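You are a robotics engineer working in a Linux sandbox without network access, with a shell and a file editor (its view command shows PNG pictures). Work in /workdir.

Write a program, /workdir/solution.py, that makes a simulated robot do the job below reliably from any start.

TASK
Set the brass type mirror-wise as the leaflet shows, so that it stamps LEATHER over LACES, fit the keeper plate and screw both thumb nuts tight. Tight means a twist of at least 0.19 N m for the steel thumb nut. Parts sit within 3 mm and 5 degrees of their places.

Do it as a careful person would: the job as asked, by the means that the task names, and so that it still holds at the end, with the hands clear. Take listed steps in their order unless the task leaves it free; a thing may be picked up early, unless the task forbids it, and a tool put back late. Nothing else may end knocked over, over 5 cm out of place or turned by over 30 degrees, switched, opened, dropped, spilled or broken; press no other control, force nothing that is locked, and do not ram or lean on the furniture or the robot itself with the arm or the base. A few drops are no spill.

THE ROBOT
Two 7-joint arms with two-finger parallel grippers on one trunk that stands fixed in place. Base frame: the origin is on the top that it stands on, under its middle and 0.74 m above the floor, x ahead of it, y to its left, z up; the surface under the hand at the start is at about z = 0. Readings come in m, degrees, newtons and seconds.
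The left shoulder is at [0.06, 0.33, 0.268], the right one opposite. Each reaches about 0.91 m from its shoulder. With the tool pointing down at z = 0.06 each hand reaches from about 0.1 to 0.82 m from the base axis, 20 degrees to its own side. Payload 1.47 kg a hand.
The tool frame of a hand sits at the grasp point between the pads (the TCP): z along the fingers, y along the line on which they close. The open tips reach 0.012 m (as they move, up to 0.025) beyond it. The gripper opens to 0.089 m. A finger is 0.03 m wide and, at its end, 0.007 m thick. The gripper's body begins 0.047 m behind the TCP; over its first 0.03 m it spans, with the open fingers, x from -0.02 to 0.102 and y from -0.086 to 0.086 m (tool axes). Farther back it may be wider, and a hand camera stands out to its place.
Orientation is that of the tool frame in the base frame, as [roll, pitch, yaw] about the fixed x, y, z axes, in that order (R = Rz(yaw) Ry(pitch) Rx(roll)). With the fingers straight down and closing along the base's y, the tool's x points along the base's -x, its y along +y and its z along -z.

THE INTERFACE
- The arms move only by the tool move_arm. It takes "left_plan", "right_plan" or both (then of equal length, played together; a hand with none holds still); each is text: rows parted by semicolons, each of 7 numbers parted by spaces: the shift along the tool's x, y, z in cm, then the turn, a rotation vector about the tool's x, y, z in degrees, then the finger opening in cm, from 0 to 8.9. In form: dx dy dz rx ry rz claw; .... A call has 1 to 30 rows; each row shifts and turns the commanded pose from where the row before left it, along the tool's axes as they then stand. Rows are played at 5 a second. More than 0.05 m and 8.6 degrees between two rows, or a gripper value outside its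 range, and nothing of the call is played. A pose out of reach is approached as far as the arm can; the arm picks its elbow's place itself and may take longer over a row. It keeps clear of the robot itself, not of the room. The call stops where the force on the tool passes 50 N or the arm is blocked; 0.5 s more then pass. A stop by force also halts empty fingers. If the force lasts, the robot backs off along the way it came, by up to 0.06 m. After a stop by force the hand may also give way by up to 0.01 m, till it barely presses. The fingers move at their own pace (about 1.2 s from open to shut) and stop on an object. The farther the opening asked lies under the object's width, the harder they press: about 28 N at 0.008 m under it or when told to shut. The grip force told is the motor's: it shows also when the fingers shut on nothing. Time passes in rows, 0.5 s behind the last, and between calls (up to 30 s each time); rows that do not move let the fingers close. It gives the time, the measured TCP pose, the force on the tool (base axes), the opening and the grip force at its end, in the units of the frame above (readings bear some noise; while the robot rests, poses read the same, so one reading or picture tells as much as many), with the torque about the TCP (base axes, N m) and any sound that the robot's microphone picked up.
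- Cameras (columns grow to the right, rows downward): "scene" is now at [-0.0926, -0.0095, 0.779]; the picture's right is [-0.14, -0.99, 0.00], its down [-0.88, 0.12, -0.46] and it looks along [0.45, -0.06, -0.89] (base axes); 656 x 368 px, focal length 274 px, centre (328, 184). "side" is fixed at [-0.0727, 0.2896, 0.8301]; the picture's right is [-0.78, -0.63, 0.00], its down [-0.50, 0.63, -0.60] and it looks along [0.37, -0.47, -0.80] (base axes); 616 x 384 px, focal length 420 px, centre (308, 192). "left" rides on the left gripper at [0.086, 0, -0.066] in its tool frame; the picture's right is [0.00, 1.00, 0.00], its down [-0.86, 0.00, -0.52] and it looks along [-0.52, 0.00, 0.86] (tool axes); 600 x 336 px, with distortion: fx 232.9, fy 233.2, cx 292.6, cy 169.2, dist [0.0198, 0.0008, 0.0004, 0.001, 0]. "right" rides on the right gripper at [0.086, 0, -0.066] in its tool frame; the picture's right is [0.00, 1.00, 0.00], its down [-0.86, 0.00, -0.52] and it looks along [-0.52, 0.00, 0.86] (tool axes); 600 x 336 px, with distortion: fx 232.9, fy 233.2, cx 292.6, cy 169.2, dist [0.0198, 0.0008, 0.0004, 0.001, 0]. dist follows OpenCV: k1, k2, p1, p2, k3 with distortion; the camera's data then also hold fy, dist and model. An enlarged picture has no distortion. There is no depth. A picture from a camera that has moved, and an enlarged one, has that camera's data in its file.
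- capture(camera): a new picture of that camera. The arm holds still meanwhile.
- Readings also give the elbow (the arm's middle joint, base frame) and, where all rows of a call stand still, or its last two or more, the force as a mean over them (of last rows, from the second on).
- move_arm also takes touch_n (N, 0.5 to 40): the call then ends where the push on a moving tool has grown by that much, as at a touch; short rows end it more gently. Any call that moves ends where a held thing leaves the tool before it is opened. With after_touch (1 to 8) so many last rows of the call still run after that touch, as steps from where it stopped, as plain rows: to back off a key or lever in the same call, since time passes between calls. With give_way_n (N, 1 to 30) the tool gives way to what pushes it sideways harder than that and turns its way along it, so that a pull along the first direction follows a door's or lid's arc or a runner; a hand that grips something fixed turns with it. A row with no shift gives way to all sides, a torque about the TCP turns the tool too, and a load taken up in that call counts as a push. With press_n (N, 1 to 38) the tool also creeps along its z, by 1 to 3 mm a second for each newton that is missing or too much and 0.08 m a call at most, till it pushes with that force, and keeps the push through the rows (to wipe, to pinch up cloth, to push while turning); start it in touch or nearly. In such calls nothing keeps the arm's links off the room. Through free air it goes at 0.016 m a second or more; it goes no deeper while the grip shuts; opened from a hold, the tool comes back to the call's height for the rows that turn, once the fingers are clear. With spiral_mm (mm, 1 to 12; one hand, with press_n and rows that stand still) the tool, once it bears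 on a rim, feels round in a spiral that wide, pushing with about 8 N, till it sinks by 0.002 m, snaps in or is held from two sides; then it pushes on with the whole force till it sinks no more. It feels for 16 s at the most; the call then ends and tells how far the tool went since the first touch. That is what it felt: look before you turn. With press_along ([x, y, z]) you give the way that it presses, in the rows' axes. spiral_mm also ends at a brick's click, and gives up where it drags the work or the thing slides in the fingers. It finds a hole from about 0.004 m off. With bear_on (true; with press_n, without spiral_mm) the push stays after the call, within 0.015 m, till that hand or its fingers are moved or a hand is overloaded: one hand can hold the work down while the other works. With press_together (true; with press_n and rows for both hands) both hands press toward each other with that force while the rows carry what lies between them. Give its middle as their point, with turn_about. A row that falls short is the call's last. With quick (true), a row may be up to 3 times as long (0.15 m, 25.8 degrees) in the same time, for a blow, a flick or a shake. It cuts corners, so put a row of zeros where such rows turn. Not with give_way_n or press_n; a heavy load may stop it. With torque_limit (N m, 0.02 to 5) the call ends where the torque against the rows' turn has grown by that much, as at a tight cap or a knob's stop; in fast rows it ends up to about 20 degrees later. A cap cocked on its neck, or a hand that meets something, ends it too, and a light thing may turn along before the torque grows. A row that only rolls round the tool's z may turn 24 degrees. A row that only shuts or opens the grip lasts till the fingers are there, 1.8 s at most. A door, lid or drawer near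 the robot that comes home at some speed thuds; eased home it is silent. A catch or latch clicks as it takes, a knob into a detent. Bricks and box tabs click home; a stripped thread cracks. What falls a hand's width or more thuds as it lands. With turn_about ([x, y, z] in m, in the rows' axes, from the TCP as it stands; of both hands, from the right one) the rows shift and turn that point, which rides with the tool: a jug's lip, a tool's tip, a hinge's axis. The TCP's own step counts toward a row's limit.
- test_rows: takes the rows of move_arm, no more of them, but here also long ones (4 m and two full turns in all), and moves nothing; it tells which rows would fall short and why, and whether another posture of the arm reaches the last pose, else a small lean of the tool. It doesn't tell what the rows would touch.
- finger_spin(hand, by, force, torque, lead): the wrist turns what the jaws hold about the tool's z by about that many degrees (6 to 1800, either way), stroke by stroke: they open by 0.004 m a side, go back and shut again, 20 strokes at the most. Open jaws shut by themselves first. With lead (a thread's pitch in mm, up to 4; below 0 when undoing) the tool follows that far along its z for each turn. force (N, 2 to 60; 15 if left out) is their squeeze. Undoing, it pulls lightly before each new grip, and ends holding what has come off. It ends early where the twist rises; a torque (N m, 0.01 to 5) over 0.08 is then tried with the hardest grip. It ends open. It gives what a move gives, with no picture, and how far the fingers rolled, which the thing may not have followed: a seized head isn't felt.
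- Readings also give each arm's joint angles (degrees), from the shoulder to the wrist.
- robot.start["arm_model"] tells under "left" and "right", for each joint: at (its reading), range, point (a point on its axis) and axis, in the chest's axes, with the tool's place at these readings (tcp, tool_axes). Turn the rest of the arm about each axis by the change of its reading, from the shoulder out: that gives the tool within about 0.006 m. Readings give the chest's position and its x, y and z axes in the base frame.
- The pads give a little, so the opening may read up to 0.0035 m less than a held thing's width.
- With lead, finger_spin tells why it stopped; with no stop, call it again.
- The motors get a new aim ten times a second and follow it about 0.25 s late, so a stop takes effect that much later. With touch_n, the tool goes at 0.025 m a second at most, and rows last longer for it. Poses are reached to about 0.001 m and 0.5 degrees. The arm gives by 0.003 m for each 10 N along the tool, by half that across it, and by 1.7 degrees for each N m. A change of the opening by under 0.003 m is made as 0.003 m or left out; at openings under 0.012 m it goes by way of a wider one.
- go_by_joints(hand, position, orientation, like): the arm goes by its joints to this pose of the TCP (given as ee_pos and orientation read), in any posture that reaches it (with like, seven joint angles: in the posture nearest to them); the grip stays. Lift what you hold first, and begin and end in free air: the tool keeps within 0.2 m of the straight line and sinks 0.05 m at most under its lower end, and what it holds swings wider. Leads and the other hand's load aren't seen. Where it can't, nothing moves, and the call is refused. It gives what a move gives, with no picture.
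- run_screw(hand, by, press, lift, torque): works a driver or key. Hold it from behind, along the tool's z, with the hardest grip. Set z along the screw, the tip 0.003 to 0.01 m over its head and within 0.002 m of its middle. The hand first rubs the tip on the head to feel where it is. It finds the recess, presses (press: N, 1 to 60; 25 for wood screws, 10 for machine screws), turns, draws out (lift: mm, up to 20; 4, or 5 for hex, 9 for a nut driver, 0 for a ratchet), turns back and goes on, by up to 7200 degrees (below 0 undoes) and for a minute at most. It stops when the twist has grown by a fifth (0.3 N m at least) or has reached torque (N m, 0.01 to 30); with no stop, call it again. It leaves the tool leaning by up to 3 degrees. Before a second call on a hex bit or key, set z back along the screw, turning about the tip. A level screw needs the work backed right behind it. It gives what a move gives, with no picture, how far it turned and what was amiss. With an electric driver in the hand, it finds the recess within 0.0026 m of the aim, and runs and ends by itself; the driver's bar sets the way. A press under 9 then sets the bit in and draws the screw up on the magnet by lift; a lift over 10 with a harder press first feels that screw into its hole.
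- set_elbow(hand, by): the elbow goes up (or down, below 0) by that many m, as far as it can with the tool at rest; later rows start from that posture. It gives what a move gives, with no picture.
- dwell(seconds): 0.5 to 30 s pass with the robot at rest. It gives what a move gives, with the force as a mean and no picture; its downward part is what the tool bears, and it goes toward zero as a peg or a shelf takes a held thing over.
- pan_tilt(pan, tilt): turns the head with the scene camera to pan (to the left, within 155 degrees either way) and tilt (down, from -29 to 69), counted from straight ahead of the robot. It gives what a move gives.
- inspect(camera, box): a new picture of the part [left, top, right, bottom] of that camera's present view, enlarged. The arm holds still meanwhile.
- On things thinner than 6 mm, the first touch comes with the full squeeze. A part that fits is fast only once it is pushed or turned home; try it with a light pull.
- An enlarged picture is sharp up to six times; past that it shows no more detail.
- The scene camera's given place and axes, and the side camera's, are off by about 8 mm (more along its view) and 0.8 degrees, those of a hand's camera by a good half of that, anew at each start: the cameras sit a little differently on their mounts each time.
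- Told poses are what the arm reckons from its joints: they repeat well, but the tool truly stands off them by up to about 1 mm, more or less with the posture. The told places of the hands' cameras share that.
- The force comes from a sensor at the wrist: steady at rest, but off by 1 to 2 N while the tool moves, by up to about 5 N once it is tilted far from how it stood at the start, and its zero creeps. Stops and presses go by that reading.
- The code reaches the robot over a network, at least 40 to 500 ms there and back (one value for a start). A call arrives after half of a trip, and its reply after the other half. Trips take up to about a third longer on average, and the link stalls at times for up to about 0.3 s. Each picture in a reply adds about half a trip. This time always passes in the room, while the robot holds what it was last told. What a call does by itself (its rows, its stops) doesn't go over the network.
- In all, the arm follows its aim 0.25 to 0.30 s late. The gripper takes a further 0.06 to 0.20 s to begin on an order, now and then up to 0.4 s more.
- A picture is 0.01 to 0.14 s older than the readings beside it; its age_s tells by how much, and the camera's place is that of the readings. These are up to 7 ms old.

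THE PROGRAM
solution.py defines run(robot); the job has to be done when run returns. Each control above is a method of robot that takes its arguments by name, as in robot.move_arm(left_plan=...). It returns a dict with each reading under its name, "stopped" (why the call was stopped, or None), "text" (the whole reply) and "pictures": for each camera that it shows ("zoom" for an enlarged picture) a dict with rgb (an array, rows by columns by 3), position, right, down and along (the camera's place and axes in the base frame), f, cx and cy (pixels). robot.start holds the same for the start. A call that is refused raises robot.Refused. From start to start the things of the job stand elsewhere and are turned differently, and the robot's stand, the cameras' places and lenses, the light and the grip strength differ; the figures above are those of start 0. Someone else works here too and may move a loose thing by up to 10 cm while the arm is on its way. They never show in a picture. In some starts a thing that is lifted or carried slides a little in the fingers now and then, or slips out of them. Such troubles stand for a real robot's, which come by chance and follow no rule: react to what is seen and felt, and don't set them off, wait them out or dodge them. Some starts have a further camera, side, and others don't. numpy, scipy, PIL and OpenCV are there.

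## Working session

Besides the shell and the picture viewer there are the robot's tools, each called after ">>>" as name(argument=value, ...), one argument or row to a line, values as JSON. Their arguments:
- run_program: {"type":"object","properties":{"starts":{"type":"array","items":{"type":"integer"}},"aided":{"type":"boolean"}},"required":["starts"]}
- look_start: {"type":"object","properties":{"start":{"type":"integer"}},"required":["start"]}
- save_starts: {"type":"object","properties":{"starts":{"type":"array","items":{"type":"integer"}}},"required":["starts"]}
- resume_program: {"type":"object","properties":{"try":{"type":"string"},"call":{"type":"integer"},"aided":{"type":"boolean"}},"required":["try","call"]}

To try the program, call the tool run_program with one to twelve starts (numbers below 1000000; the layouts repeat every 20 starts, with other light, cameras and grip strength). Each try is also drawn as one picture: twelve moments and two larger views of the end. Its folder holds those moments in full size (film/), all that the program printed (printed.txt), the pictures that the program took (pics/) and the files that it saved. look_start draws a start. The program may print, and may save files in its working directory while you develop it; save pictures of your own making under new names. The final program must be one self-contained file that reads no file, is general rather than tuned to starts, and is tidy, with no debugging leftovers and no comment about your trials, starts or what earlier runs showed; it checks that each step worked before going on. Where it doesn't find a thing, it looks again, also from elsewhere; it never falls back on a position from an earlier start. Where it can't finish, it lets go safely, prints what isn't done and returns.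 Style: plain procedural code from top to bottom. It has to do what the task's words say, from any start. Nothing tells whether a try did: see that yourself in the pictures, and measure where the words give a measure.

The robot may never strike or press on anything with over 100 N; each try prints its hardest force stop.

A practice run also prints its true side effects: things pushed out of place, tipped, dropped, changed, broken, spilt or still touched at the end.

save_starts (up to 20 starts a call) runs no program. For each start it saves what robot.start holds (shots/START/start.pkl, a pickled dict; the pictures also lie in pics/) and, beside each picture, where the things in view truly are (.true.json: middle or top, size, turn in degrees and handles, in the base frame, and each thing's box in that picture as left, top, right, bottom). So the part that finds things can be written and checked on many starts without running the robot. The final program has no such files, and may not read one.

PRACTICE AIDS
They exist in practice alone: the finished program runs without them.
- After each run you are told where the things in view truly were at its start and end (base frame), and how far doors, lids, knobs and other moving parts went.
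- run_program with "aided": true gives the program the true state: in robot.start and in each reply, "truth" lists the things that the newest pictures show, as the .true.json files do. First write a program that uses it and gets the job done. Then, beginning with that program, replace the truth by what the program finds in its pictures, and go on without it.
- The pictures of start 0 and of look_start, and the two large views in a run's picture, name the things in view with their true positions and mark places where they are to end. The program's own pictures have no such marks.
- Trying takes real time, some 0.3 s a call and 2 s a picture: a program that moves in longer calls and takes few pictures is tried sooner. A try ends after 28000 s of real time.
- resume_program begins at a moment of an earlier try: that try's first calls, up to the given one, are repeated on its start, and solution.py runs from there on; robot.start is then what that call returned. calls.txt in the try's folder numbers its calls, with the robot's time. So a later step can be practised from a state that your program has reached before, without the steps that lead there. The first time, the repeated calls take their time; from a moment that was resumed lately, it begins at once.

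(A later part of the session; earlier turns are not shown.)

```bash
cd /workdir && cat src/1_head.py src/2_geom.py src/3_shapes.py src/5_vision.py
```

```text
"""Sets brass type for LEATHER over LACES, fits the keeper plate and tightens both thumb nuts.

Poses are 4 x 4 matrices in the base frame; lengths are in metres and angles in degrees.
The holder's frame lies in the middle of its top face, with x toward its handle.
The bench's frame is where the holder's was when it was first seen.
A block's frame lies in its middle, with y toward the letter's head and z out of its face.
A nut's faces look alike, but its thread takes one way round only; its z is the way thought to belong on top.
"""
from itertools import product
from operator import itemgetter
from types import SimpleNamespace as Record

import cv2
import numpy as np
from scipy.spatial.transform import Rotation

MM = 0.001
RATING, SUPPORT = itemgetter(0), itemgetter(1)  # of a rated option, and of a fitted pose
HANDS = ("left", "right")
SIDE = {"left": 1, "right": -1}

BOARD_TOP = 14 * MM
HOLDER_TOP = 30 * MM
SLOT_DEPTH = 8 * MM
STUD_Y = 88 * MM
ROWS = (("LEATHER", 17 * MM, 57.2 * MM), ("LACES", -17 * MM, 41.1 * MM))  # word, x, half length
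BLOCK_HALF = np.array([8, 11.5, 12.2]) * MM
PLATE_HALF = np.array([30, 102, 2]) * MM
NUT_HALF = np.array([12.5, 12.5, 5]) * MM
LEAFLET_LEAN = 32

TRAVEL_Z = 0.115
SIDESTEPS = ((0, 0, 0), (-0.07, 0, 0.02), (0.09, 0, 0.02))  # none, off the leaflet, and off the robot's trunk
CLOSE_LOOKS = ((0.056, 0.09, 0.105), (0.016, 0, 0.105), (0.056, -0.09, 0.105))
WIDE_LOOKS = ((0.01, 0.06, 0.17), (0.01, -0.06, 0.17))
OPEN = 0.0885
SPINNING_OPENING = 0.033
NUT_TORQUE = 0.28
LESSER_TORQUES = [0.25, 0.25, 0.22, 0.22, 0.2, 0.2]  # still tight; asked in turn where the fingers slip


# ---------------------------------------------------------------- geometry

def pose(position=(0, 0, 0), rotvec=(0, 0, 0)):
    result = np.eye(4)
    result[:3, :3] = cv2.Rodrigues(np.radians(np.array(rotvec, float)))[0]
    result[:3, 3] = position
    return result


def turn(x=0, y=0, z=0):
    return pose(rotvec=(x, y, z))


def rotvec_of(frame):
    return Rotation.from_matrix(frame[:3, :3]).as_rotvec(degrees=True)


def inverse(frame):
    return np.linalg.inv(frame)


def apply(frame, points):
    return np.asarray(points) @ frame[:3, :3].T + frame[:3, 3]


def moved_to(frame, position):
    result = frame.copy()
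    result[:3, 3] = position
    return result


def raised(frame, height):
    return pose((0, 0, height)) @ frame


def unit(vector):
    return vector / np.maximum(np.linalg.norm(vector, axis=-1, keepdims=True), 1e-9)


def heading(vector):
    return np.degrees(np.arctan2(vector[1], vector[0]))


def wrap(angle):
    return (angle + 180) % 360 - 180


def slant(vector):
    """The angle between a unit vector and straight up."""
    return np.degrees(np.arccos(np.clip(vector[2], -1, 1)))


def apart(one, another):
    """The distance and the angle between two poses."""
    step = inverse(one) @ another
    return np.linalg.norm(step[:3, 3]), np.linalg.norm(rotvec_of(step))


def level(frame):
    """The frame turned by the least angle that points its z straight up."""
    axis = unit(np.cross(frame[:3, 2], [0, 0, 1]))
    return moved_to(pose(rotvec=axis * slant(frame[:3, 2])) @ frame, frame[:3, 3])


def tool_down(position, yaw, tilt=0):
    """A tool pose with the fingers down; a positive tilt raises the camera."""
    return pose(position) @ turn(z=yaw) @ turn(y=180) @ turn(y=tilt)


def boxes(*spans):
    """Boxes, as frames and half sizes, from (x0, x1, y0, y1, z0, z1) in mm."""
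    spans = np.array(spans, float).reshape(-1, 3, 2) * MM
    frames = np.tile(np.eye(4), (len(spans), 1, 1))
    frames[:, :3, 3] = spans.mean(axis=2)
    return frames, np.abs(spans[..., 1] - spans[..., 0]) / 2


def corners(solid):
    """For each box, its eight corners."""
    signs = np.array(list(np.ndindex(2, 2, 2))) * 2 - 1
    return np.array([apply(frame, signs * half) for frame, half in zip(*solid)])


def placed(frame, solid):
    return frame @ solid[0], solid[1]


def joined(solids):
    solids = [boxes(), *solids]
    return np.concatenate([s[0] for s in solids]), np.concatenate([s[1] for s in solids])


def clearance(frames, solid, obstacles, enough=0.02):
    """For each pose of a solid, its least gap to the obstacles, by separating axes."""
    moving = np.asarray(frames)[:, None] @ solid[0]
    offset = moving[:, :, None, :3, 3] - obstacles[0][:, :3, 3]
    outside = np.abs(np.einsum("nmoi,oij->nmoj", offset, obstacles[0][:, :3, :3])) - obstacles[1]
    rough = np.linalg.norm(np.maximum(outside, 0), axis=-1) - np.linalg.norm(solid[1], axis=1)[:, None]
    n, m, o = np.nonzero(rough < enough)
    axes = moving[n, m, :3, :3]
    r = axes.transpose(0, 2, 1) @ obstacles[0][o, :3, :3]
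    t = np.einsum("ki,kij->kj", -offset[n, m, o], axes)
    a, b, size = solid[1][m], obstacles[1][o], np.abs(r)
    gap = np.maximum((np.abs(t) - a - np.einsum("kij,kj->ki", size, b)).max(axis=1),
                     (np.abs(np.einsum("ki,kij->kj", t, r)) - b - np.einsum("ki,kij->kj", a, size)).max(axis=1))
    for i, j in np.ndindex(3, 3):
        i1, i2, j1, j2 = (i + 1) % 3, (i + 2) % 3, (j + 1) % 3, (j + 2) % 3
        along = (np.abs(t[:, i2] * r[:, i1, j] - t[:, i1] * r[:, i2, j])
                 - a[:, i1] * size[:, i2, j] - a[:, i2] * size[:, i1, j]
                 - b[:, j1] * size[:, i, j2] - b[:, j2] * size[:, i, j1])
        length = np.hypot(r[:, i1, j], r[:, i2, j])
        gap = np.where(length > 0.05, np.maximum(gap, along / np.maximum(length, 0.05)), gap)
    least = np.full(len(moving), enough)
    np.minimum.at(least, n, gap)
    return least


def hidden(points, eye, solid, shrink=0.0):
    """Tells for each point whether a box stands between it and the eye."""
    frames, halves = solid[0], solid[1] - shrink
    start = np.einsum("oi,oij->oj", eye - frames[:, :3, 3], frames[:, :3, :3])
    way = np.einsum("ni,oij->noj", points - eye, frames[:, :3, :3]) + 1e-12
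    one, other = (-halves - start) / way, (halves - start) / way
    enter, leave = np.minimum(one, other).max(axis=2), np.maximum(one, other).min(axis=2)
    return ((enter < leave) & (enter < 1) & (leave > 0)).any(axis=1)


# ---------------------------------------------------------------- shapes

def edges(corners, step, closed=True, sign=0):
    """Points along a line of corners given in mm, as rows of (point, direction, sign).

    The sign is 1 where the left of the line, seen from above, is the brighter side, else 0.
    """
    corners = np.array(corners, float)
    if closed:
        corners = np.vstack([corners, corners[:1]])
    rows = []
    for start, end in zip(corners, corners[1:]):
        count = max(1, round(np.linalg.norm(end - start) / step))
        for part in (np.arange(count) + 0.5) / count:
            rows.append([*(start + (end - start) * part) * MM, *unit(end - start), sign])
    return np.array(rows)


def rectangle(x0, x1, y0, y1, z):
    return [(x0, y0, z), (x1, y0, z), (x1, y1, z), (x0, y1, z)]


def ring(radius, z, count):
    angles = np.linspace(0, 2 * np.pi, count, endpoint=False)
    zero = np.zeros(count)
    return np.column_stack([radius * MM * np.cos(angles), radius * MM * np.sin(angles), zero + z * MM,
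                            -np.sin(angles), np.cos(angles), zero, zero])


def fingertip(opening):
    """How far the fingers reach past the TCP; their links swing them forward as they close."""
    return np.sqrt(0.055 ** 2 - (opening / 2 - 0.009) ** 2) - 0.0299


def finger_solid(opening):
    gap, tip = opening / 2 / MM, fingertip(opening) / MM
    spans = []
    for s in (-1, 1):
        spans += [(-15.5, 15.5, s * gap, s * (gap + 7), tip - 40, tip),
                  (-12, 12, s * gap, s * (gap + 13.5), tip - 40, tip - 6),
                  (-16, 16, s * gap, s * (gap + 34), tip - 72, tip - 40)]
    return boxes(*spans)


def hand_solid(opening):
    wide = max(62, opening / 2 / MM + 42)
    return joined([finger_solid(opening),
                   boxes((-21, 21, -wide, wide, -77, -47), (-40, 40, -wide, wide, -160, -77),
                         (20, 104, -25, 25, -125, -47), (-52, 52, -52, 52, -300, -160))])


HOLDER_OUTLINE = edges(rectangle(-37.8, 37.8, -104.8, 104.8, 0), 2.5, sign=1)
HOLDER_SLOTS = np.vstack([edges(rectangle(5, 29, -57.2, 57.2, 0), 2.5),
                          edges(rectangle(-29, -5, -41.1, 41.1, 0), 2.5)])
HOLDER_HANDLE = np.vstack([edges([(58, y, -8), (110, y, -8)], 2.5, closed=False) for y in (-7, 7)])
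BOARD_OUTLINE = edges(rectangle(-135, 145, -300, 300, -16), 8)
BOARD_SOLID = boxes((-135, 145, -300, 300, -30, -16))
HOLDER_SOLID = boxes((-38, 38, -105, 105, -16, -8), (-38, -29, -105, 105, -8, 0), (-5, 5, -105, 105, -8, 0),
                     (29, 38, -105, 105, -8, 0), (5, 29, 57, 105, -8, 0), (5, 29, -105, -57, -8, 0),
                     (-29, -5, 41, 105, -8, 0), (-29, -5, -105, -41, -8, 0), (38, 117, -8, 8, -16, 0),
                     (-3, 3, 85, 91, 0, 13), (-3, 3, -91, -85, 0, 13))
RESTS_SOLID = boxes((-134, -66, 55, 65, -16, -8), (-134, -66, -65, -55, -16, -8),
                    (-97.5, -92.5, 157.5, 162.5, -16, -11), (-97.5, -92.5, -162.5, -157.5, -16, -11))
TABLE_SOLID = boxes((-500, 1000, -1000, 1000, -100, 0))
ROBOT_SOLID = boxes((-60, 65, -60, 60, 0, 800), (-10, 130, 260, 400, 0, 330), (-10, 130, -400, -260, 0, 330))

ROOM_SOLID = boxes((-500, 600, 680, 900, 0, 900), (-500, 600, -900, -680, 0, 900), (390, 600, -900, 900, 0, 900),
                   (270, 600, 300, 900, 0, 900), (270, 600, -900, -300, 0, 900))  # the hands keep out of these

LEAFLET_FOOT = edges([(x, y, z) for x, y, z in ((37.5, 210, 60), (0, 210, 0), (0, -210, 0), (37.5, -210, 60))],
                     5, closed=False, sign=1)
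LEAFLET_SOLID = placed(turn(y=LEAFLET_LEAN), boxes((-1, 10, -213, 213, 0, 300)))

BLOCK_SOLID = boxes((-8, 8, -11.5, 11.5, -12.2, -4.4), (-8, 8, -9, 9, -4.4, 9.6), (-6.2, 6.2, -7, 7, 9.6, 12.2))
BLOCK_CORE = boxes((-8, 8, -11.5, 11.5, -11.4, -4.4), (-8, 8, -9, 9, -11.4, 9.6))
BLOCK_PANEL = rectangle(-7.45, 7.45, -7.95, 7.95, 10.6)
BLOCK_PROFILE = [(-11.5, -11.7), (11.5, -11.7), (11.5, -4.4), (9, -4.4), (9, 9.6), (-9, 9.6), (-9, -4.4),
                 (-11.5, -4.4)]
BLOCK_EDGES = np.vstack([edges([(x, y, z) for y, z in BLOCK_PROFILE], 1.5) for x in (-8, 8)]
                        + [edges([(-8, y, z), (8, y, z)], 1.5, closed=False) for y, z in BLOCK_PROFILE])

BRASS_AREA = 600 * MM ** 2  # about what a block shows
LETTER_OUTLINES = {  # the raised, mirrored letters as x,y in tenths of a mm; a bar parts off an inner outline
    "L": "53,68 23,68 23,-45 -53,-45 -53,-68 53,-68",
    "E": "-49,68 -49,45 25,45 25,12 -43,12 -43,-11 25,-11 25,-45 -53,-45 -53,-68 53,-68 53,68",
    "A": "-16,68 -61,-68 -35,-68 -23,-33 23,-33 35,-68 61,-68 16,68 | 0,45 17,-11 -17,-11",
    "T": "61,68 -61,68 -61,45 -15,45 -15,-68 15,-68 15,45 61,45",
    "H": "61,68 31,68 31,14 -31,14 -31,68 -61,68 -61,-68 -31,-68 -31,-10 31,-10 31,-68 61,-68",
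    "R": "-16,68 -28,65 -42,58 -49,51 -54,42 -56,32 -55,19 -52,10 -47,1 -38,-6 -27,-11 -62,-68 -30,-68 0,-16 32,-16 "
         "32,-68 61,-68 61,68 | -26,34 -20,42 -12,45 32,45 32,6 -6,6 -17,9 -23,14 -27,23",
    "C": "-14,68 -28,65 -42,57 -54,46 -60,31 -37,24 -27,38 -15,44 -2,46 10,44 18,40 27,29 32,15 32,-7 28,-25 18,-39 "
         "8,-44 -10,-45 -22,-41 -31,-34 -38,-20 -62,-30 -51,-49 -42,-57 -23,-66 -10,-68 15,-66 27,-62 38,-55 46,-48 "
         "53,-38 58,-25 61,-10 61,7 56,32 51,43 36,58 23,64 6,68",
    "S": "-19,67 -37,62 -50,52 -57,34 -29,31 -24,39 -16,45 -5,48 6,48 16,45 22,42 26,33 24,25 15,19 -34,7 -51,-3 "
         "-59,-13 -61,-26 -60,-37 -55,-49 -47,-57 -38,-62 -26,-66 -13,-68 5,-68 20,-66 33,-63 45,-57 57,-44 62,-31 "
         "34,-27 28,-36 18,-44 -6,-47 -17,-45 -25,-42 -31,-36 -32,-28 -29,-22 -21,-16 26,-4 44,5 52,14 55,25 55,39 "
         "50,50 38,60 16,67",
}
LETTERS = {letter: [np.array([(*map(int, point.split(",")), 122) for point in part.split()]) / 10
                    for part in text.split("|")] for letter, text in LETTER_OUTLINES.items()}
LETTER_EDGES = {letter: np.vstack([edges(part, 0.7, sign=1) for part in parts]) for letter, parts in LETTERS.items()}

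PLATE_SOLID = boxes((-30, -26.8, -102, 102, -2, 2), (-7.2, 7.2, -102, 102, -2, 2), (26.8, 30, -102, 102, -2, 2),
                    (7.2, 26.8, 57.3, 102, -2, 2), (7.2, 26.8, -102, -57.3, -2, 2),
                    (-26.8, -7.2, 41.3, 102, -2, 2), (-26.8, -7.2, -102, -41.3, -2, 2))
PLATE_HULL = boxes((-30, 30, -102, 102, -2, 2))
PLATE_SEAT = pose((0, 0, PLATE_HALF[2]))  # in the holder's frame
PLATE_REST = pose((-0.1, 0, -6 * MM))  # in the bench's frame
PLATE_EDGES = np.vstack([edges(rectangle(-30, 30, -102, 102, 2), 2.5),
                         edges(rectangle(7.2, 26.8, -57.3, 57.3, 2), 2.5),
                         edges(rectangle(-26.8, -7.2, -41.3, 41.3, 2), 2.5),
                         ring(3.6, 2, 16) + [0, STUD_Y, 0, 0, 0, 0, 0],
                         ring(3.6, 2, 16) - [0, STUD_Y, 0, 0, 0, 0, 0]])

NUT_SOLID = joined([placed(turn(z=a), boxes((-12.3, 12.3, -3.3, 3.3, -5, 5))) for a in range(0, 180, 30)])
NUT_CORE = joined([placed(turn(z=a), boxes((-11.3, 11.3, -3, 3, -4.7, 4.7))) for a in range(0, 180, 30)])
NUT_EDGES = np.vstack([ring(11.7, 4.75, 48), ring(11.7, -4.75, 48), ring(3.45, 4.65, 24), ring(3.45, -4.65, 24)])

SOLIDS = {"block": BLOCK_SOLID, "nut": NUT_SOLID, "plate": PLATE_SOLID}
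HULLS = {"block": boxes((-8, 8, -9, 9, -12.2, 12.2)), "nut": boxes((-12, 12, -12, 12, -5, 5)), "plate": PLATE_SOLID}
CORES = {"block": BLOCK_CORE, "nut": NUT_CORE, "plate": None}
COUNTS = {"block": 12, "nut": 2}


# ---------------------------------------------------------------- seeing

def camera_pose(picture):
    result = pose(picture["position"])
    axes = np.column_stack([picture["right"], picture["down"], picture["along"]])
    result[:3, :3] = Rotation.from_matrix(axes).as_matrix()
    return result


def make_view(picture, correction):
    """An enlarged picture with its camera's corrected pose."""
    rgb = picture["rgb"].astype(np.float32)
    return Record(pose=camera_pose(picture) @ correction, focal=picture["f"],
                  centre=np.array([picture["cx"], picture["cy"]]), rgb=cv2.GaussianBlur(rgb, (0, 0), 0.8),
                  screens=boxes(), tool=None, hand=None)


def project(view, points):
    local = (points - view.pose[:3, 3]) @ view.pose[:3, :3]
    return local[..., :2] / np.maximum(local[..., 2:], 1e-3) * view.focal + view.centre


def sample(image, pixels):
    pixels = pixels.astype(np.float32)
    return cv2.remap(image, pixels[..., 0], pixels[..., 1], cv2.INTER_LINEAR, borderMode=cv2.BORDER_REPLICATE)


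def in_picture(view, pixels, margin=2):
    height, width = view.rgb.shape[:2]
    return ((pixels >= margin) & (pixels < [width - 1 - margin, height - 1 - margin])).all(axis=-1)


def enlarge(job, camera, at, correction, target, span):
    """A view of a target that shows a given span across, from a camera that stands at a pose."""
    lens = job.lenses[camera]
    size = np.array(lens["rgb"].shape[1::-1])
    local = apply(inverse(at), target)
    middle = local[:2] / local[2] * lens["f"] + [lens["cx"], lens["cy"]]
    half = size / 2 * np.clip(span * lens["f"] / local[2] / size[0], 1 / 6, 0.98)
    middle = np.clip(middle, half, size - half)
    box = [int(round(value)) for value in (*(middle - half), *(middle + half))]
    return make_view(job.robot.inspect(camera=camera, box=box)["pictures"]["zoom"], correction)


def hand_view(job, hand, target, span):
    arm = job.arms[hand]
    view = enlarge(job, hand, arm.aim @ arm.mount @ arm.correction, arm.correction, target, span)
    view.hand, view.tool = hand, view.pose @ inverse(arm.mount @ arm.correction)
    view.screens = placed(view.tool, finger_solid(job.reading[hand + "_grip_width"]))
    return view


def scene_view(job, target, span):
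    return enlarge(job, "scene", job.head @ job.head_correction, job.head_correction, target, span)


def from_above(view, grid):
    """A view's colours at a grid of points, and which of those points it shows."""
    pixels = project(view, grid)
    shown = in_picture(view, pixels)
    spacing = np.linalg.norm(pixels[1:, 1:] - pixels[:-1, :-1], axis=-1)[shown[1:, 1:]] / 2 ** 0.5
    shrink = np.median(spacing) if len(spacing) else 0
    image = cv2.GaussianBlur(view.rgb, (0, 0), 0.4 * shrink) if shrink > 1.5 else view.rgb
    return sample(image, pixels), shown


def ground_grid(middle, reach, cell, height):
    x, y = (middle[k] + cell * np.arange(-round(reach[k] / cell), round(reach[k] / cell) + 1) for k in (0, 1))
    return np.stack([*np.meshgrid(x, y), np.full((len(y), len(x)), height)], axis=-1)


def edge_field(colours):
    """The edges of an image as two channels: their strength times cosine and sine of twice their angle."""
    logs = np.log(colours + 25)
    dx, dy = cv2.Sobel(logs, -1, 1, 0, scale=1 / 8), cv2.Sobel(logs, -1, 0, 1, scale=1 / 8)
    field = np.stack([(dy ** 2 - dx ** 2).mean(axis=2), (-2 * dx * dy).mean(axis=2)], axis=-1)
    return cv2.GaussianBlur(field / (np.linalg.norm(field, axis=2, keepdims=True) + 0.05 ** 2), (0, 0), 0.8)


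def on_ground(points, eye, height):
    """Where points appear on a level plane, seen from the eye."""
    return eye[:2] + (points[:, :2] - eye[:2]) * (height - eye[2]) / (points[:, 2:] - eye[2])


def seen_edges(model, core, frame, eye):
    if core is None:
        return model
    return model[~hidden(model[:, :3], apply(inverse(frame), eye), core, 0.3 * MM)]


def match(views, model, core, guesses, reach, cell, tint=None):
    """Slides each guessed pose over the ground and scores how well the views show the model's edges there.

    The guesses share their x and y. A tint gives, for a view and the colours on a grid, how much each
    point looks like the thing, and for a pose the polygons that should look so and those that shouldn't.
    Returns for each guess a map of scores, and the grid of shifts that belongs to the maps.
    """
    middle = guesses[0][:3, 3]
    height = np.mean([guess[2, 3] for guess in guesses])
    pad = int((np.linalg.norm(model[:, :3], axis=1).max() * 1.3 + 0.006) / cell)
    grid = ground_grid(middle, np.round(np.divide(reach, cell)) * cell + pad * cell, cell, height)
    scores = [0] * len(guesses)
    for view in views:
        eye = view.pose[:3, 3]
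        colours, shown = from_above(view, grid)
        shown &= ~hidden(grid.reshape(-1, 3), eye, view.screens, -2 * MM).reshape(shown.shape)
        looks = np.zeros(shown.shape) if tint is None else tint[0](view, colours)
        field = (np.dstack([edge_field(colours), looks]) * shown[..., None]).astype(np.float32)
        for k, guess in enumerate(guesses):
            part = seen_edges(model, core, guess, eye)
            spots = on_ground(apply(guess, part[:, :3]), eye, height)
            ahead = on_ground(apply(guess, part[:, :3] + part[:, 3:6] * MM), eye, height) - spots
            angle = 2 * np.arctan2(ahead[:, 1], ahead[:, 0])
            weight = np.minimum(np.linalg.norm(ahead, axis=1) / MM, 1)
            column, row = np.clip(np.round((spots - middle[:2]) / cell).astype(int) + pad, 0, 2 * pad).T
            stamp = np.zeros((2 * pad + 1, 2 * pad + 1, 3), np.float32)
            np.add.at(stamp, (row, column), np.column_stack([np.cos(angle), np.sin(angle), 0 * angle])
                      * (weight / weight.sum())[:, None])
            if tint is not None:
                stamp[..., 2] = tint[1](guess, eye, lambda p: (on_ground(p, eye, height) - middle[:2]) / cell + pad,
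                                        stamp.shape[:2])
            scores[k] = scores[k] + cv2.matchTemplate(field, stamp, cv2.TM_CCORR) / len(views)
    return scores, (grid[pad:-pad, pad:-pad] - middle) * [1, 1, 0]


def best_matches(views, model, core, guesses, reach, cell, tint=None, taken=()):
    """Each guess at its best shift that keeps it off the places taken, as (score, pose), the best first."""
    scores, shifts = match(views, model, core, guesses, reach, cell, tint)
    found = []
    for score, guess in zip(scores, guesses):
        for place in taken:
            score[np.linalg.norm(guess[:3, 3] + shifts - place, axis=-1) < 9.5 * MM] = -1
        found.append((float(score.max()), pose(shifts.reshape(-1, 3)[score.argmax()]) @ guess))
    return sorted(found, key=RATING, reverse=True)


def find_edges(view, frame, part, reach):
    """Looks across each projected edge for the picture's edge. Returns its pixels, normals and what was found."""
    points = apply(frame, part[:, :3])
    pixels = project(view, points)
    along = unit(project(view, points + part[:, 3:6] @ frame[:3, :3].T * 0.1 * MM) - pixels)
    across = along[:, ::-1] * [1, -1]
    reach = max(2.0, reach * view.focal / np.median((points - view.pose[:3, 3]) @ view.pose[:3, 2]))
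    steps = np.linspace(-reach - 1, reach + 1, int(min(4 * reach, 120)) // 2 * 2 + 5)
    profile = sum(sample(view.rgb, (pixels + k * along)[:, None] + across[:, None] * steps[:, None])
                  for k in (-1.5, 0, 1.5)) / 3
    slope = (profile[:, 2:] - profile[:, :-2]) / (steps[2] - steps[0])
    strength = np.where(part[:, 6:] == 0, np.sqrt((slope ** 2).mean(axis=2)), slope.mean(axis=2) * part[:, 6:])
    contrast = strength / (profile[:, 1:-1].mean(axis=2) + 25)
    left, mid, right = strength[:, :-2], strength[:, 1:-1], strength[:, 2:]
    worth = ((mid >= left) & (mid > right)) * np.minimum(contrast[:, 1:-1], 0.1) * (1.5 - (steps[2:-2] / reach) ** 2)
    pick = (np.arange(len(part)), worth.argmax(axis=1))
    offset = steps[2:-2][pick[1]] + (steps[1] - steps[0]) * np.clip(
        (left - right)[pick] / np.minimum(2 * (left - 2 * mid + right)[pick], -1e-6), -0.5, 0.5)
    found = (worth[pick] > 0) & (contrast[:, 1:-1][pick] > 0.018)
    return pixels + across * offset[:, None], across, found


def fit_edges(views, model, core, place, spread, reaches, screens=None):
    """Fits numbers, each near zero within its spread, so that place(numbers, view) puts the model on its edges.

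    Returns the numbers and the share of the edges in sight that the pictures bear out.
    """
    numbers = np.zeros(len(spread))
    for reach in reaches:
        sightings, count = [], 0
        for view in views:
            frame, eye = place(numbers, view), view.pose[:3, 3]
            part = seen_edges(model, core, frame, eye)
            points = apply(frame, part[:, :3])
            free = in_picture(view, project(view, points), 4) & ~hidden(points, eye, view.screens, -0.5 * MM)
            if screens is not None:
                free &= ~hidden(points, eye, screens, 0.7 * MM)
            if free.sum() > 2:
                pixels, across, found = find_edges(view, frame, part[free], reach)
                scale = np.median((points[free] - eye) @ view.pose[:3, 2]) / view.focal
                sightings.append((view, part[free][found], pixels[found], across[found] * scale))
                count += free.sum()
        if sum(len(sighting[1]) for sighting in sightings) < 10:
            return numbers, 0.0

        def misses(values):
            return np.concatenate([((project(v, apply(place(values, v), part[:, :3])) - pixels) * across).sum(axis=1)
                                   for v, part, pixels, across in sightings])

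        miss = misses(numbers)
        slopes = np.column_stack([(misses(numbers + step) - miss) / 1e-3 for step in np.diag(spread) * 1e-3])
        change = np.zeros(len(spread))
        for _ in range(6):
            weight = 1 / (1 + ((miss + slopes @ change) / (reach / 3)) ** 2) ** 2 / (reach / 1.5) ** 2
            change = -np.linalg.solve((slopes.T * weight) @ slopes + np.eye(len(spread)),
                                      (slopes.T * weight) @ miss + numbers / spread)
        numbers = numbers + change * spread
    return numbers, float((np.abs(miss + slopes @ change) < reach / 2).sum() / count)


def fit_pose(views, model, core, guess, spread, reaches, screens=None):
    """Refines a pose. The spread is in mm along and in degrees about the base's axes; reaches are in mm.

    Each of several views may be off by a little of its own.
    """
    def place(numbers, view=None):
        frame = moved_to(pose(rotvec=numbers[3:6]) @ guess, guess[:3, 3] + numbers[:3] * MM)
        for k, own in enumerate(numbers[6:].reshape(-1, 2)):
            if views[k] is view:
                frame[:3, 3] += view.pose[:3, :2] @ own * MM
        return frame

    spread = np.array([*spread, *[0.25] * 2 * len(views) * (len(views) > 1)], float)
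    numbers, support = fit_edges(views, model, core, place, spread, np.array(reaches) * MM, screens)
    return place(numbers), support
```

```bash
cd /workdir && cat src/6_setup.py src/7_things.py
```

```text
# ---------------------------------------------------------------- finding the work

def new_job(robot):
    """The record of all that is known."""
    job = Record(robot=robot, reading=robot.start, arms={}, things=[], places=type_places(), lost_at=None,
                 holder=None, holder_in_doubt=False, bench=None, leaflet=None,
                 head=None, head_correction=np.eye(4), lenses=robot.start["pictures"])
    for hand in HANDS:
        aim = tool_pose(robot.start, hand)
        job.arms[hand] = Record(aim=aim, opening=OPEN, parked=False, load=None, grip=None, holder=None,
                                setbacks=[], trail=[], correction=np.eye(4),
                                mount=inverse(aim) @ camera_pose(robot.start["pictures"][hand]))
    return job


def aim_head(job, target):
    way = np.subtract(target, job.lenses["scene"]["position"])
    job.robot.pan_tilt(pan=float(heading(way)), tilt=float(min(slant(unit(way)) - 90, 68)))
    job.head = camera_pose(job.robot.capture(camera="scene")["pictures"]["scene"])


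def find_holder(job):
    """Finds the holder and its board with the head camera."""
    model = np.vstack([HOLDER_OUTLINE, HOLDER_SLOTS, HOLDER_HANDLE])
    for target in ((0.35, 0, HOLDER_TOP), (0.35, 0.2, HOLDER_TOP), (0.35, -0.2, HOLDER_TOP)):
        aim_head(job, target)
        view = scene_view(job, target, 1.05)
        guesses = [pose(target, (0, 0, yaw)) for yaw in range(-30, 31, 2)]
        for _, guess in best_matches([view], model, None, guesses, (0.15, 0.2), 2 * MM)[:3]:
            holder, support = fit_pose([view], np.vstack([HOLDER_OUTLINE, BOARD_OUTLINE]), None, guess,
                                       (10, 10, 15, 1, 1, 2), (8, 8, 5, 3, 2))
            if support > 0.6:
                job.holder = job.bench = moved_to(level(holder), (*holder[:2, 3], HOLDER_TOP))
                return view, holder
    raise RuntimeError("the type holder is not in sight")


def correct_head(job, view, holder_seen):
    """Corrects the head camera's pose so that it shows the holder where it is known to be."""
    truer = job.holder @ inverse(holder_seen) @ view.pose
    job.head_correction = job.head_correction @ inverse(view.pose) @ truer
    view.pose = truer
    return job.holder


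def find_leaflet(job):
    """Finds the foot of the leaflet, which stands behind the board and is in the hands' way."""
    for span in (0.9, 1.2):
        middle = apply(job.holder, (0.23, 0, -HOLDER_TOP))
        view = scene_view(job, middle, span)
        guesses = [moved_to(job.holder, middle) @ turn(z=yaw) for yaw in range(-16, 17)]
        fits = [fit_pose([view], LEAFLET_FOOT, None, guess, (10, 10, 0.1, 0.1, 0.1, 2), (12, 8, 4, 2))
                for _, guess in best_matches([view], LEAFLET_FOOT, None, guesses, (0.07, 0.12), 2 * MM)[:3]]
        leaflet, support = max(fits, key=SUPPORT)
        if support > 0.6:
            job.leaflet = leaflet
            return
    raise RuntimeError("the leaflet is not in sight")


def fit_mount(views, holder):
    """The camera's correction and the holder's pose that explain views of it from all round, and their support."""
    model = np.vstack([HOLDER_OUTLINE, HOLDER_SLOTS, HOLDER_HANDLE])
    guesses = [holder @ turn(z=yaw) for yaw in range(-4, 5)]
    seen = []
    for view in views:
        _, guess = best_matches([view], model, None, guesses, (0.03, 0.03), 2 * MM)[0]
        seen.append(fit_pose([view], HOLDER_OUTLINE, None, guess, (10, 10, 12, 0.6, 0.6, 2), (10, 8, 5, 3, 2))[0])
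    middle = np.array([*np.mean([frame[:2, 3] for frame in seen], axis=0), HOLDER_TOP])
    holder = pose(middle, (0, 0, np.median([heading(frame[:3, 0]) for frame in seen])))
    offset = np.mean([(middle - frame[:3, 3]) @ view.pose[:3, :3] for frame, view in zip(seen, views)], axis=0)

    def split(numbers):
        return pose(offset + numbers[6:9] * MM, numbers[9:]), holder @ pose(numbers[:3] * MM, numbers[3:6])

    def place(numbers, view):
        correction, frame = split(numbers)
        return view.pose @ inverse(view.pose @ correction) @ frame

    spread = np.array([10, 10, 0.01, 0.1, 0.1, 2, 6, 6, 10, 1, 1, 1])
    numbers, support = fit_edges(views, HOLDER_OUTLINE, None, place, spread, np.array([6, 6, 4, 2, 1, 1]) * MM)
    return *split(numbers), support


def calibrate(job, hand):
    """Finds how the hand's camera truly sits, and the holder's pose. Tells whether that worked."""
    arm = job.arms[hand]
    bearing = heading(job.holder[:3, 3] - shoulder(hand))
    views = []
    for yaw in (40, 130, 220, 310):
        for tilt, centred, height in ((15, arm.mount[:3, 3], 0.175), (0, (0, 0, 0), 0.085)):
            attitude = tool_down((0, 0, 0), bearing + yaw * SIDE[hand], tilt)
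            goal = moved_to(attitude, apply(job.holder, (0, 0, height)) - apply(attitude, centred))
            if not travel(job, hand, goal, OPEN):
                views.append(hand_view(job, hand, job.holder[:3, 3], 0.32))
    if len(views) < 6:
        return False
    correction, holder, support = fit_mount(views, job.holder)
    if support > 0.7:
        arm.correction, arm.holder = arm.correction @ correction, holder
        job.holder = job.bench = level(holder)
    return support > 0.7


def set_up(job):
    for hand in HANDS:
        aside = tool_down((0.38, 0.4 * SIDE[hand], 0.22), 120 * SIDE[hand])
        if hop(job, hand, between(job.arms[hand].aim, aside, stride=0.2, swing=100)):
            raise RuntimeError(f"the {hand} hand cannot get out of the way")
    view, seen = find_holder(job)
    seen = correct_head(job, view, seen)
    find_leaflet(job)
    for hand in HANDS:
        if not (calibrate(job, hand) or calibrate(job, hand)):
            raise RuntimeError(f"the {hand} camera does not make out the holder")
    job.leaflet = job.holder @ inverse(seen) @ job.leaflet
    correct_head(job, view, seen)


# ---------------------------------------------------------------- telling the things apart

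BLOCK_RESTS = ((turn(), 12.2 * MM, 180), (turn(x=180), 12.2 * MM, 180),  # attitude, height, yaws that differ
               (turn(y=90), 8 * MM, 360), (turn(x=100.6), 10.5 * MM, 360))
BLOCK_LEANS = [(attitude, -corners(placed(attitude, BLOCK_SOLID))[..., 2].min(), 360) for angle in range(15, 180, 15)
               for attitude in (turn(x=angle), turn(y=angle), turn(x=90) @ turn(z=angle))]
RESTS = {"block": [((rest @ turn(z=half))[2, :3], height) for rest, height, _ in BLOCK_RESTS for half in (0, 180)],
         "nut": [(np.array([0, 0, 1]), 5 * MM)],
         "plate": [(np.array([0, 0, 1]), 2 * MM)]}  # the way that points up, and the height


def yellowness(colours):
    return np.log((np.minimum(1.15 * colours[..., 0], colours[..., 1]) + 8) / (colours[..., 2] + 8))


def brass_share(view, colours):
    """From 0 to 1: how much each colour looks like brass, which may also be burnt out to white."""
    plain = np.clip(np.percentile(yellowness(view.rgb[::8, ::8]), 55), -0.25, 0.25)
    return np.clip((yellowness(colours) - plain - 0.18) / 0.25, 0, 1)


def brass_tint(view, colours):
    glare = np.clip((colours[..., :2].min(axis=-1) - 225) / 20, 0, 1)
    return np.maximum(2 * brass_share(view, colours) - 1, 1.5 * glare - 1)


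def paint(stamp, pixels, value):
    cv2.fillConvexPoly(stamp, cv2.convexHull(np.round(pixels * 16).astype(np.int32)), value, shift=4)


def block_stamp(frame, eye, to_pixels, shape):
    """Where a block at this pose shows brass; its dark face counts a little against."""
    stamp = np.zeros(shape, np.float32)
    for points in corners(BLOCK_CORE):
        paint(stamp, to_pixels(apply(frame, points)), 1)
    if apply(inverse(frame), eye)[2] > BLOCK_HALF[2]:
        paint(stamp, to_pixels(apply(frame, np.array(BLOCK_PANEL) * MM)), -0.1)
    return stamp


def levels_near(job, spot, reach=0.025):
    """The heights of the level faces that a thing near this spot may rest on."""
    bearers = [thing for thing in job.things if thing.done or thing.kind == "plate"]
    frames, halves = joined([fixtures(job)] + [placed(thing.pose, HULLS[thing.kind]) for thing in bearers])
    local = np.einsum("oi,oij->oj", spot - frames[:, :3, 3], frames[:, :3, :3])
    beyond = (np.abs(local) - halves)[:, :2].max(axis=1)
    tops = frames[:, 2, 3] + halves[:, 2]
    floor = tops[beyond < -reach].max(initial=0)
    wide = halves[:, :2].min(axis=1) > 4.2 * MM
    return sorted({round(top, 3) for top in tops[(beyond < reach) & wide & (tops > floor - MM)]})


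def distinct(matches, count):
    """The best matches, without those that lie close to a better one."""
    kept = []
    for _, frame in matches:
        steps = [inverse(known) @ frame for known in kept]
        if all(np.linalg.norm(step[:3, 3]) > 4 * MM or step[2, 2] < 0.97 or abs(step[0, 0]) < 0.93 for step in steps):
            kept.append(frame)
            if len(kept) == count:
                break
    return kept


def shows_face(view, frame):
    """Tells whether a view shows the whole face of a block at this pose."""
    rim, eye = apply(frame, np.array(rectangle(-6, 6, -7, 7, 12.2)) * MM), view.pose[:3, 3]
    return (unit(apply(inverse(frame), eye))[2] > 0.4 and in_picture(view, project(view, rim)).all()
            and not hidden(rim, eye, view.screens, MM).any())


def read_letter(views, frame):
    """The letter on a block's face, the block's pose turned to suit it, and how alike they are."""
    cell, size, slack = 0.2 * MM, 76, 5
    steps = (np.arange(size + 2 * slack) - (size + 2 * slack - 1) / 2) * cell
    face = apply(frame, np.stack([*np.meshgrid(steps, steps), np.full((len(steps),) * 2, BLOCK_HALF[2])], axis=-1))
    images = [np.sqrt(from_above(view, face)[0].mean(axis=2)) for view in views if shows_face(view, frame)]
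    best = (None, frame, 0.0)
    for letter, parts in LETTERS.items() if images else ():
        shape = np.zeros((size, size), np.uint8)
        cv2.fillPoly(shape, [np.round((part[:, :2] * MM / cell + (size - 1) / 2) * 16).astype(np.int32)
                             for part in parts], 255, cv2.LINE_AA, shift=4)
        shape = cv2.GaussianBlur(shape.astype(np.float32), (0, 0), 0.8)[3:-3, 6:-6]
        for quarters in range(4):
            likeness = np.mean([cv2.matchTemplate(np.rot90(image, quarters).copy(), shape, cv2.TM_CCOEFF_NORMED).max()
                                for image in images])
            if likeness > best[2]:
                best = (letter, frame @ turn(z=90 * quarters), likeness)
    return best


def model_of(kind, letter=None):
    if kind == "block":
        return np.vstack([BLOCK_EDGES, edges(BLOCK_PANEL, 1.5)] + ([LETTER_EDGES[letter]] if letter else []))
    return NUT_EDGES if kind == "nut" else PLATE_EDGES


def brass_cover(views, frame):
    """How well a block at this pose covers the brass in the views."""
    grid = ground_grid(frame[:3, 3], (0.03, 0.03), 0.5 * MM, frame[2, 3])
    scores = []
    for view in views:
        eye = view.pose[:3, 3]
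        stamp = block_stamp(frame, eye, lambda p: (on_ground(p, eye, frame[2, 3]) - grid[0, 0, :2]) / (0.5 * MM),
                            grid.shape[:2])
        scores.append((stamp * brass_tint(view, from_above(view, grid)[0])).sum() * (0.5 * MM) ** 2 / BRASS_AREA)
    return np.mean(scores)


def brass_near(job, view, spot, reach):
    """The area of brass that a view shows around a spot, apart from the known things."""
    grid = ground_grid(spot, (reach + 0.012,) * 2, MM, spot[2])
    colours, shown = from_above(view, grid)
    known = joined([placed(job.bench, RESTS_SOLID)] + [thing_solid(t) for t in job.things if t.kind == "block"])
    beyond = view.pose[:3, 3] + 1.5 * (grid.reshape(-1, 3) - view.pose[:3, 3])
    free = ~hidden(beyond, view.pose[:3, 3], known, -MM).reshape(shown.shape)
    return (np.maximum(brass_tint(view, colours), 0) * shown * free).sum() * MM ** 2


def places_taken(job, spot):
    return [thing.pose[:3, 3] for thing in job.things
            if thing.kind != "plate" and np.linalg.norm(thing.pose[:3, 3] - spot) < 0.08]


def unclaimed(job, kind, matches):
    """The matches, the best first, without those that lie within a known thing or a fixture."""
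    gaps = clearance([frame for _, frame in matches], CORES[kind], surroundings(job))
    return sorted((item for item, gap in zip(matches, gaps) if gap > -3.5 * MM), key=RATING, reverse=True)


def at_rest(job, kind, frame):
    """The pose freed of small errors in tilt and height, if it is close to one in which the thing lies level."""
    for up, height in RESTS[kind]:
        world_up = frame[:3, :3] @ up
        for floor in levels_near(job, frame[:3, 3]):
            if slant(world_up) < 4 and abs(frame[2, 3] - floor - height) < 1.8 * MM:
                axis = unit(np.cross(world_up, [0, 0, 1]))
                return moved_to(pose(rotvec=axis * slant(world_up)) @ frame, (*frame[:2, 3], floor + height))
    return frame


def find_block(job, views, spot, reach, rests):
    """The block that the views show near a spot, lying in one of the given ways, or None."""
    model, screens, taken = model_of("block"), surroundings(job), places_taken(job, spot)
    tint = (brass_tint, lambda *where: block_stamp(*where) * MM ** 2 / BRASS_AREA / 2)
    matches = []
    for floor in levels_near(job, spot):
        for attitude, height, span in rests:
            guesses = [pose((*spot[:2], floor + height), (0, 0, yaw)) @ attitude for yaw in range(0, span, 10)]
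            matches += best_matches(views, model, BLOCK_CORE, guesses, (reach, reach), MM, tint, taken)
    best, least = None, 0.8
    spread = (2, 2, 1, 2, 2, 5) if rests is BLOCK_RESTS else (2, 2, 2, 6, 6, 6)
    for guess in distinct(unclaimed(job, "block", matches), 7 if rests is BLOCK_RESTS else 14):
        frame, support = fit_pose(views, model, BLOCK_CORE, guess, spread, (2, 1.5, 1, 0.8), screens)
        letter, turned, likeness = read_letter(views, frame)
        if likeness > 0.75:
            frame, support = fit_pose(views, model_of("block", letter), BLOCK_CORE, turned, (1, 1, 1, 2, 2, 3),
                                      (1.5, 1, 0.8), screens)
            letter, frame, likeness = read_letter(views, frame)
        score = support + brass_cover(views, frame) / 2
        if score > least and support > 0.5:
            best, least = Record(kind="block", pose=at_rest(job, "block", frame), done=False, score=score,
                                 letter=letter if likeness > 0.8 else None), score
    return best


def best_nut(job, views, guesses, spread):
    """The nut that the views show near one of the guessed poses, or None.

    Seen edge-on, a nut fits any two straight edges, so it has to fit far better than it does a little to the side.
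    """
    screens, best, least = surroundings(job), None, 0.8
    for guess in guesses:
        frame, _ = fit_pose(views, NUT_EDGES, NUT_CORE, guess, spread, (2.5, 2, 1.5, 1, 0.8), screens)
        axis = frame[:3, 2] * np.sign(frame[2, 2])
        frame = pose(frame[:3, 3], (0, 0, heading(axis))) @ turn(y=slant(axis))
        here, *aside = (fit_pose(views, NUT_EDGES, NUT_CORE, frame @ pose((0, y * MM, 0)), [0.3] * 6, (1.2, 1.2),
                                 screens)[1] for y in (0, -16, 16))
        score = 0.4 + here - np.mean(aside)
        if score > least:
            best, least = Record(kind="nut", pose=frame, done=False, score=score, letter=None), score
    return best


def find_nut(job, views, spot, reach):
    """The nut that the views show near a spot, lying flat, leaning or on its rim, or None."""
    matches, taken = [], places_taken(job, spot)
    for floor in levels_near(job, spot):
        for tilts in ((0,), (18, 36), (54, 72, 90)):
            guesses = [pose((*spot[:2], floor + abs(turn(y=tilt)[2, :3]) @ (12.2, 0, 5) * MM), (0, 0, yaw))
                       @ turn(y=tilt) for tilt in tilts for yaw in range(0, 360 if tilt else 1, 15)]
            matches += best_matches(views, NUT_EDGES, NUT_CORE, guesses, (reach, reach), MM, None, taken)
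    nut = best_nut(job, views, [guess for _, guess in unclaimed(job, "nut", matches)[:6]], (2, 2, 2, 6, 6, 6))
    if nut is not None:
        nut.pose = at_rest(job, "nut", nut.pose)
    return nut


def blue_tint(_, colours):
    blueness = np.log((colours[..., 2] + 8) / (colours[..., 0] + 8))
    return np.clip((blueness - np.median(blueness) - 0.3) / 0.15, -1, 1)


def plate_stamp(frame, _, to_pixels, shape):
    stamp = np.zeros(shape, np.float32)
    for x0, x1, y, value in ((-30, 30, 102, 1), (7, 27, 57, 0), (-27, -7, 41, 0)):
        paint(stamp, to_pixels(apply(frame, np.array(rectangle(x0, x1, -y, y, 2)) * MM)), value)
    return stamp / stamp.sum() / 2


def find_plate(job, views, spot, reach):
    """The keeper plate that the views show near a spot, lying level or leaning, or None."""
    screens = joined([thing_solid(thing) for thing in job.things])
    fits = []
    for height, rolls in ((0.022, (0,)), (0.04, (0,)), (0.033, (-38, -25, -12, 12, 25, 38)), (0.048, (-12, 0, 12))):
        guesses = [pose((*spot[:2], height), (0, 0, yaw)) @ turn(y=roll) for yaw in range(0, 360, 3) for roll in rolls]
        matches = best_matches(views, PLATE_EDGES, None, guesses, (reach, reach), 2 * MM, (blue_tint, plate_stamp))
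        for frame in (guess @ turn(z=yaw) for _, guess in matches[:2] for yaw in (0, 180)):
            for reaches in ((6, 4, 3), (4, 3, 2, 1.5)):
                frame, support = fit_pose(views, PLATE_EDGES, None, frame, (5, 5, 8, 6, 6, 2), reaches, screens)
            fits.append((frame, support))
        frame = max(fits, key=SUPPORT)[0]  # the edges of its two faces are easily mixed up
        guesses = [frame @ pose((x * MM, 0, z * MM), (0, roll, 0))
                   for x, z in ((0, -2), (-2, -2), (2, -2), (-2, 0), (2, 0), (0, 2)) for roll in (-3, 0, 3)]
        fits += [fit_pose(views, PLATE_EDGES, None, guess, (3, 3, 3, 3, 3, 2), (2, 2, 1.5), screens)
                 for guess in guesses]
        frame, support = max(fits, key=SUPPORT)
        if support > 0.85:
            break
    if support < 0.6:
        return None
    return Record(kind="plate", pose=at_rest(job, "plate", frame), done=False, score=support, letter=None)


def find_spots(job, view):
    """Places in a wide view that stand out and that no known thing explains, as (weight, place)."""
    cell = 1.5 * MM
    grid = apply(job.bench, ground_grid((0, 0), (0.28, 0.48), cell, -12 * MM))
    colours, shown = from_above(view, grid)
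    eye = view.pose[:3, 3]
    known = np.zeros(shown.shape, np.uint8)
    solids = [placed(job.holder, HOLDER_SOLID), placed(job.bench, RESTS_SOLID), placed(job.leaflet, LEAFLET_SOLID),
              view.screens]
    solids += [placed(t.pose, PLATE_HULL) if t.kind == "plate" else thing_solid(t) for t in job.things]
    for points in corners(joined(solids)):
        if points[:, 2].max() < eye[2] - 0.02:
            flat = on_ground(apply(inverse(job.bench), points), apply(inverse(job.bench), eye), -12 * MM)
            paint(known, (flat - apply(inverse(job.bench), grid[0, 0])[:2]) / cell, 1)
    free = cv2.dilate(known | ~shown, np.ones((5, 5), np.uint8)) == 0
    field = edge_field(colours) * free[..., None]
    brass = cv2.erode(brass_share(view, colours), np.ones((3, 3), np.uint8)) * free

    def around(image, radius):
        return cv2.GaussianBlur(image.astype(np.float32), (0, 0), radius / cell)

    knobbly = around(np.linalg.norm(field, axis=2), 8 * MM) - np.linalg.norm(around(field, 8 * MM), axis=2)
    weight = (knobbly + 0.3 * around(brass, 7 * MM)) * np.clip(2 - 8 * around(brass, 35 * MM), 0, 1)
    peaks = (weight >= cv2.dilate(weight, np.ones((15, 15), np.uint8))) & (weight > 0.03)
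    return sorted(zip(weight[peaks], grid[peaks]), key=RATING, reverse=True)
```

```bash
cd /workdir && cat dev/lg.py; cat tmp/stat_sits.py; cat tmp/t_margins.py; ls runs 2>/dev/null | tail -20; ls
```

```text
import pickle,sys,glob,numpy as np,cv2
sys.path.insert(0,'/workdir')
def load(p): return pickle.load(open(p+'/log.pkl','rb'))
def img(v): return cv2.imdecode(v['png'],1)
def sheet(ims,cols,out,scale=1):
    ims=[cv2.resize(np.clip(i,0,255).astype(np.uint8),None,fx=scale,fy=scale,interpolation=cv2.INTER_AREA) for i in ims]
    h=max(i.shape[0] for i in ims); w=max(i.shape[1] for i in ims); rows=-(-len(ims)//cols)
    S=np.zeros((rows*h,cols*w,3),np.uint8)
    for k,i in enumerate(ims):
        if i.ndim==2: i=np.dstack([i]*3)
        S[k//cols*h:k//cols*h+i.shape[0],k%cols*w:k%cols*w+i.shape[1]]=i
    cv2.imwrite(out,S[...,::-1])
import json,os
def lib():
    import types
    m=types.ModuleType('sol'); s=''.join(open(f).read() for f in sorted(glob.glob('/workdir/src/*.py')))
    open('/workdir/tmp/lib_sol.py','w').write(s); exec(compile(s,'/workdir/tmp/lib_sol.py','exec'),m.__dict__); return m
def pic(path):
    j=json.load(open(path[:-4]+'.json')); j['rgb']=cv2.imread(path)[...,::-1]; return j
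def view_of(S,d):
    v=S.Record(**d); v.rgb=cv2.GaussianBlur(img(d).astype(np.float32),(0,0),0.8); return v
def draw(S,v,frame,model,core=None,im=None,col=(255,0,0)):
    im=np.clip(v.rgb,0,255).astype(np.uint8).copy() if im is None else im
    p=S.seen_edges(model,core,frame,v.pose[:3,3])
    for x,y in S.project(v,S.apply(frame,p[:,:3])):
        if abs(x)<2000 and abs(y)<2000: cv2.circle(im,(int(round(x*16)),int(round(y*16))),16,col,-1,shift=4)
    return im
def looks(S,pattern='/workdir/runs/00[78]*'):
    for r in sorted(glob.glob(pattern)):
        L,T,J=load(r)
        if J is None: continue
        for t in T:
            vs=[e[1] for e in L if e[0][0]=='look' and e[0][1]==t['name'] and np.allclose(e[0][2],t['centre'])]
            if vs: yield r.split('_')[-1],t,[view_of(S,v) for v in vs],J
import glob,re,numpy as np
rows=[]
for r in sorted(glob.glob('runs/02[0-9]_*')+glob.glob('runs/03[0-9]_*')+glob.glob('runs/04*')):
    try: L=open(r+'/log.txt').read().split('\n')
    except: continue
    for l in L:
        m=re.search(r'c(\d+) +sits (\w+) (\w) (\w+) like ([\d.]+) sup ([\d.]+) \[(.*?)\] \[(.*?)\]',l)
        if m and m.group(4)!='None':
            p=np.array(m.group(7).split(),float); a=np.array(m.group(8).split(),float)
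            rows.append((r[5:],m.group(1),m.group(2)=='True',m.group(3)==m.group(4),float(m.group(5)),float(m.group(6)),np.linalg.norm(p),np.linalg.norm(a),m.group(3)+m.group(4)))
print(len(rows))
same=[r for r in rows if r[3]]
H=np.histogram2d([r[4] for r in same],[r[5] for r in same],bins=([0,.5,.6,.7,.8,.85,.9,.95,1.01],[0,.3,.4,.5,.6,.7,.8,.9,1.01]))[0].astype(int); print(H)
for r in rows:
    if not r[0].startswith('042_start335') and (not r[2] or r[4]<0.88): print(r[0],r[1],r[2],r[8],r[4],r[5],'%.1f %.1f'%r[6:8])
import sys,glob,collections; sys.path.insert(0,'dev')
from lg import *
S=lib(); MM=S.MM
import __main__; __main__.Record=S.Record
np.set_printoptions(precision=2,suppress=True,linewidth=200)
P=collections.defaultdict(list); H=[]
for r in sorted(glob.glob('runs/039*')+glob.glob('runs/04*')):
    L,J=load(r)
    for tag,c,vs,extra in L:
        if tag=='pick':
            hand,target,j=extra; v=view_of(S,vs[0])
            t=min(j.things,key=lambda t:np.linalg.norm(t.pose[:3,3]-target))
            o=[]
            for last in ((0.8,),(0.8,1.2)):
                f,s=S.fit_pose([v],S.model_of(t.kind,t.letter),S.CORES[t.kind],t.pose,(2,2,.1,.2,.2,.01 if t.kind=='nut' else 2),(3,2,1.2,*last),S.surroundings(j,t)); o+=[s,S.apart(f,t.pose)[0]*1000]
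            P[t.kind].append((*o,r[5:],c))
        if tag=='sight_holder':
            hand,target,j=extra; v=view_of(S,vs[0]); arm=j.arms[hand]
            scr=[S.thing_solid(t) for t in j.things]+[S.placed(v.tool@arm.grip.held,S.SOLIDS[arm.load.kind])]
            o=[]
            for re in ((2,1.2,.8),(4,3,2,1.2,.8)):
                f,s=S.fit_pose([v],S.HOLDER_OUTLINE,None,arm.holder,(1,.05 if arm.load.kind=='block' else 1,.01,.01,.01,.3),re,S.joined(scr)); o+=[s,(f@S.inverse(arm.holder)@np.append(target,1))[:2]*1000-target[:2]*1000]
            H.append((*o,r[5:],c,arm.load.kind))
for k,v in P.items():
    print(k,len(v),np.percentile([x[0] for x in v],[0,2,5,10,25,50]),'dist',np.percentile([x[1] for x in v],[50,90,98,100]))
    for x in sorted(v)[:9]: print('   ',np.array(x[:4]),x[4:])
print(len(H),np.percentile([h[0] for h in H],[0,1,2,5,10,50]),np.percentile([h[2] for h in H],[0,1,2,5,10,50]))
for h in H:
    if min(h[0],h[2])<0.72 or np.linalg.norm(h[1]-h[3])>0.25: print('%.2f'%h[0],h[1],'%.2f'%h[2],h[3],h[4:])
040_start316
040_start317
040_start318
040_start319
041_start317
041_start318
041_start331
041_start337
042_start320
042_start321
042_start322
042_start323
042_start324
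042_start325
042_start326
042_start327
042_start329
042_start334
042_start335
042_start338
dev
pics
runs
shots
solution.py
src
start0
tmp
```

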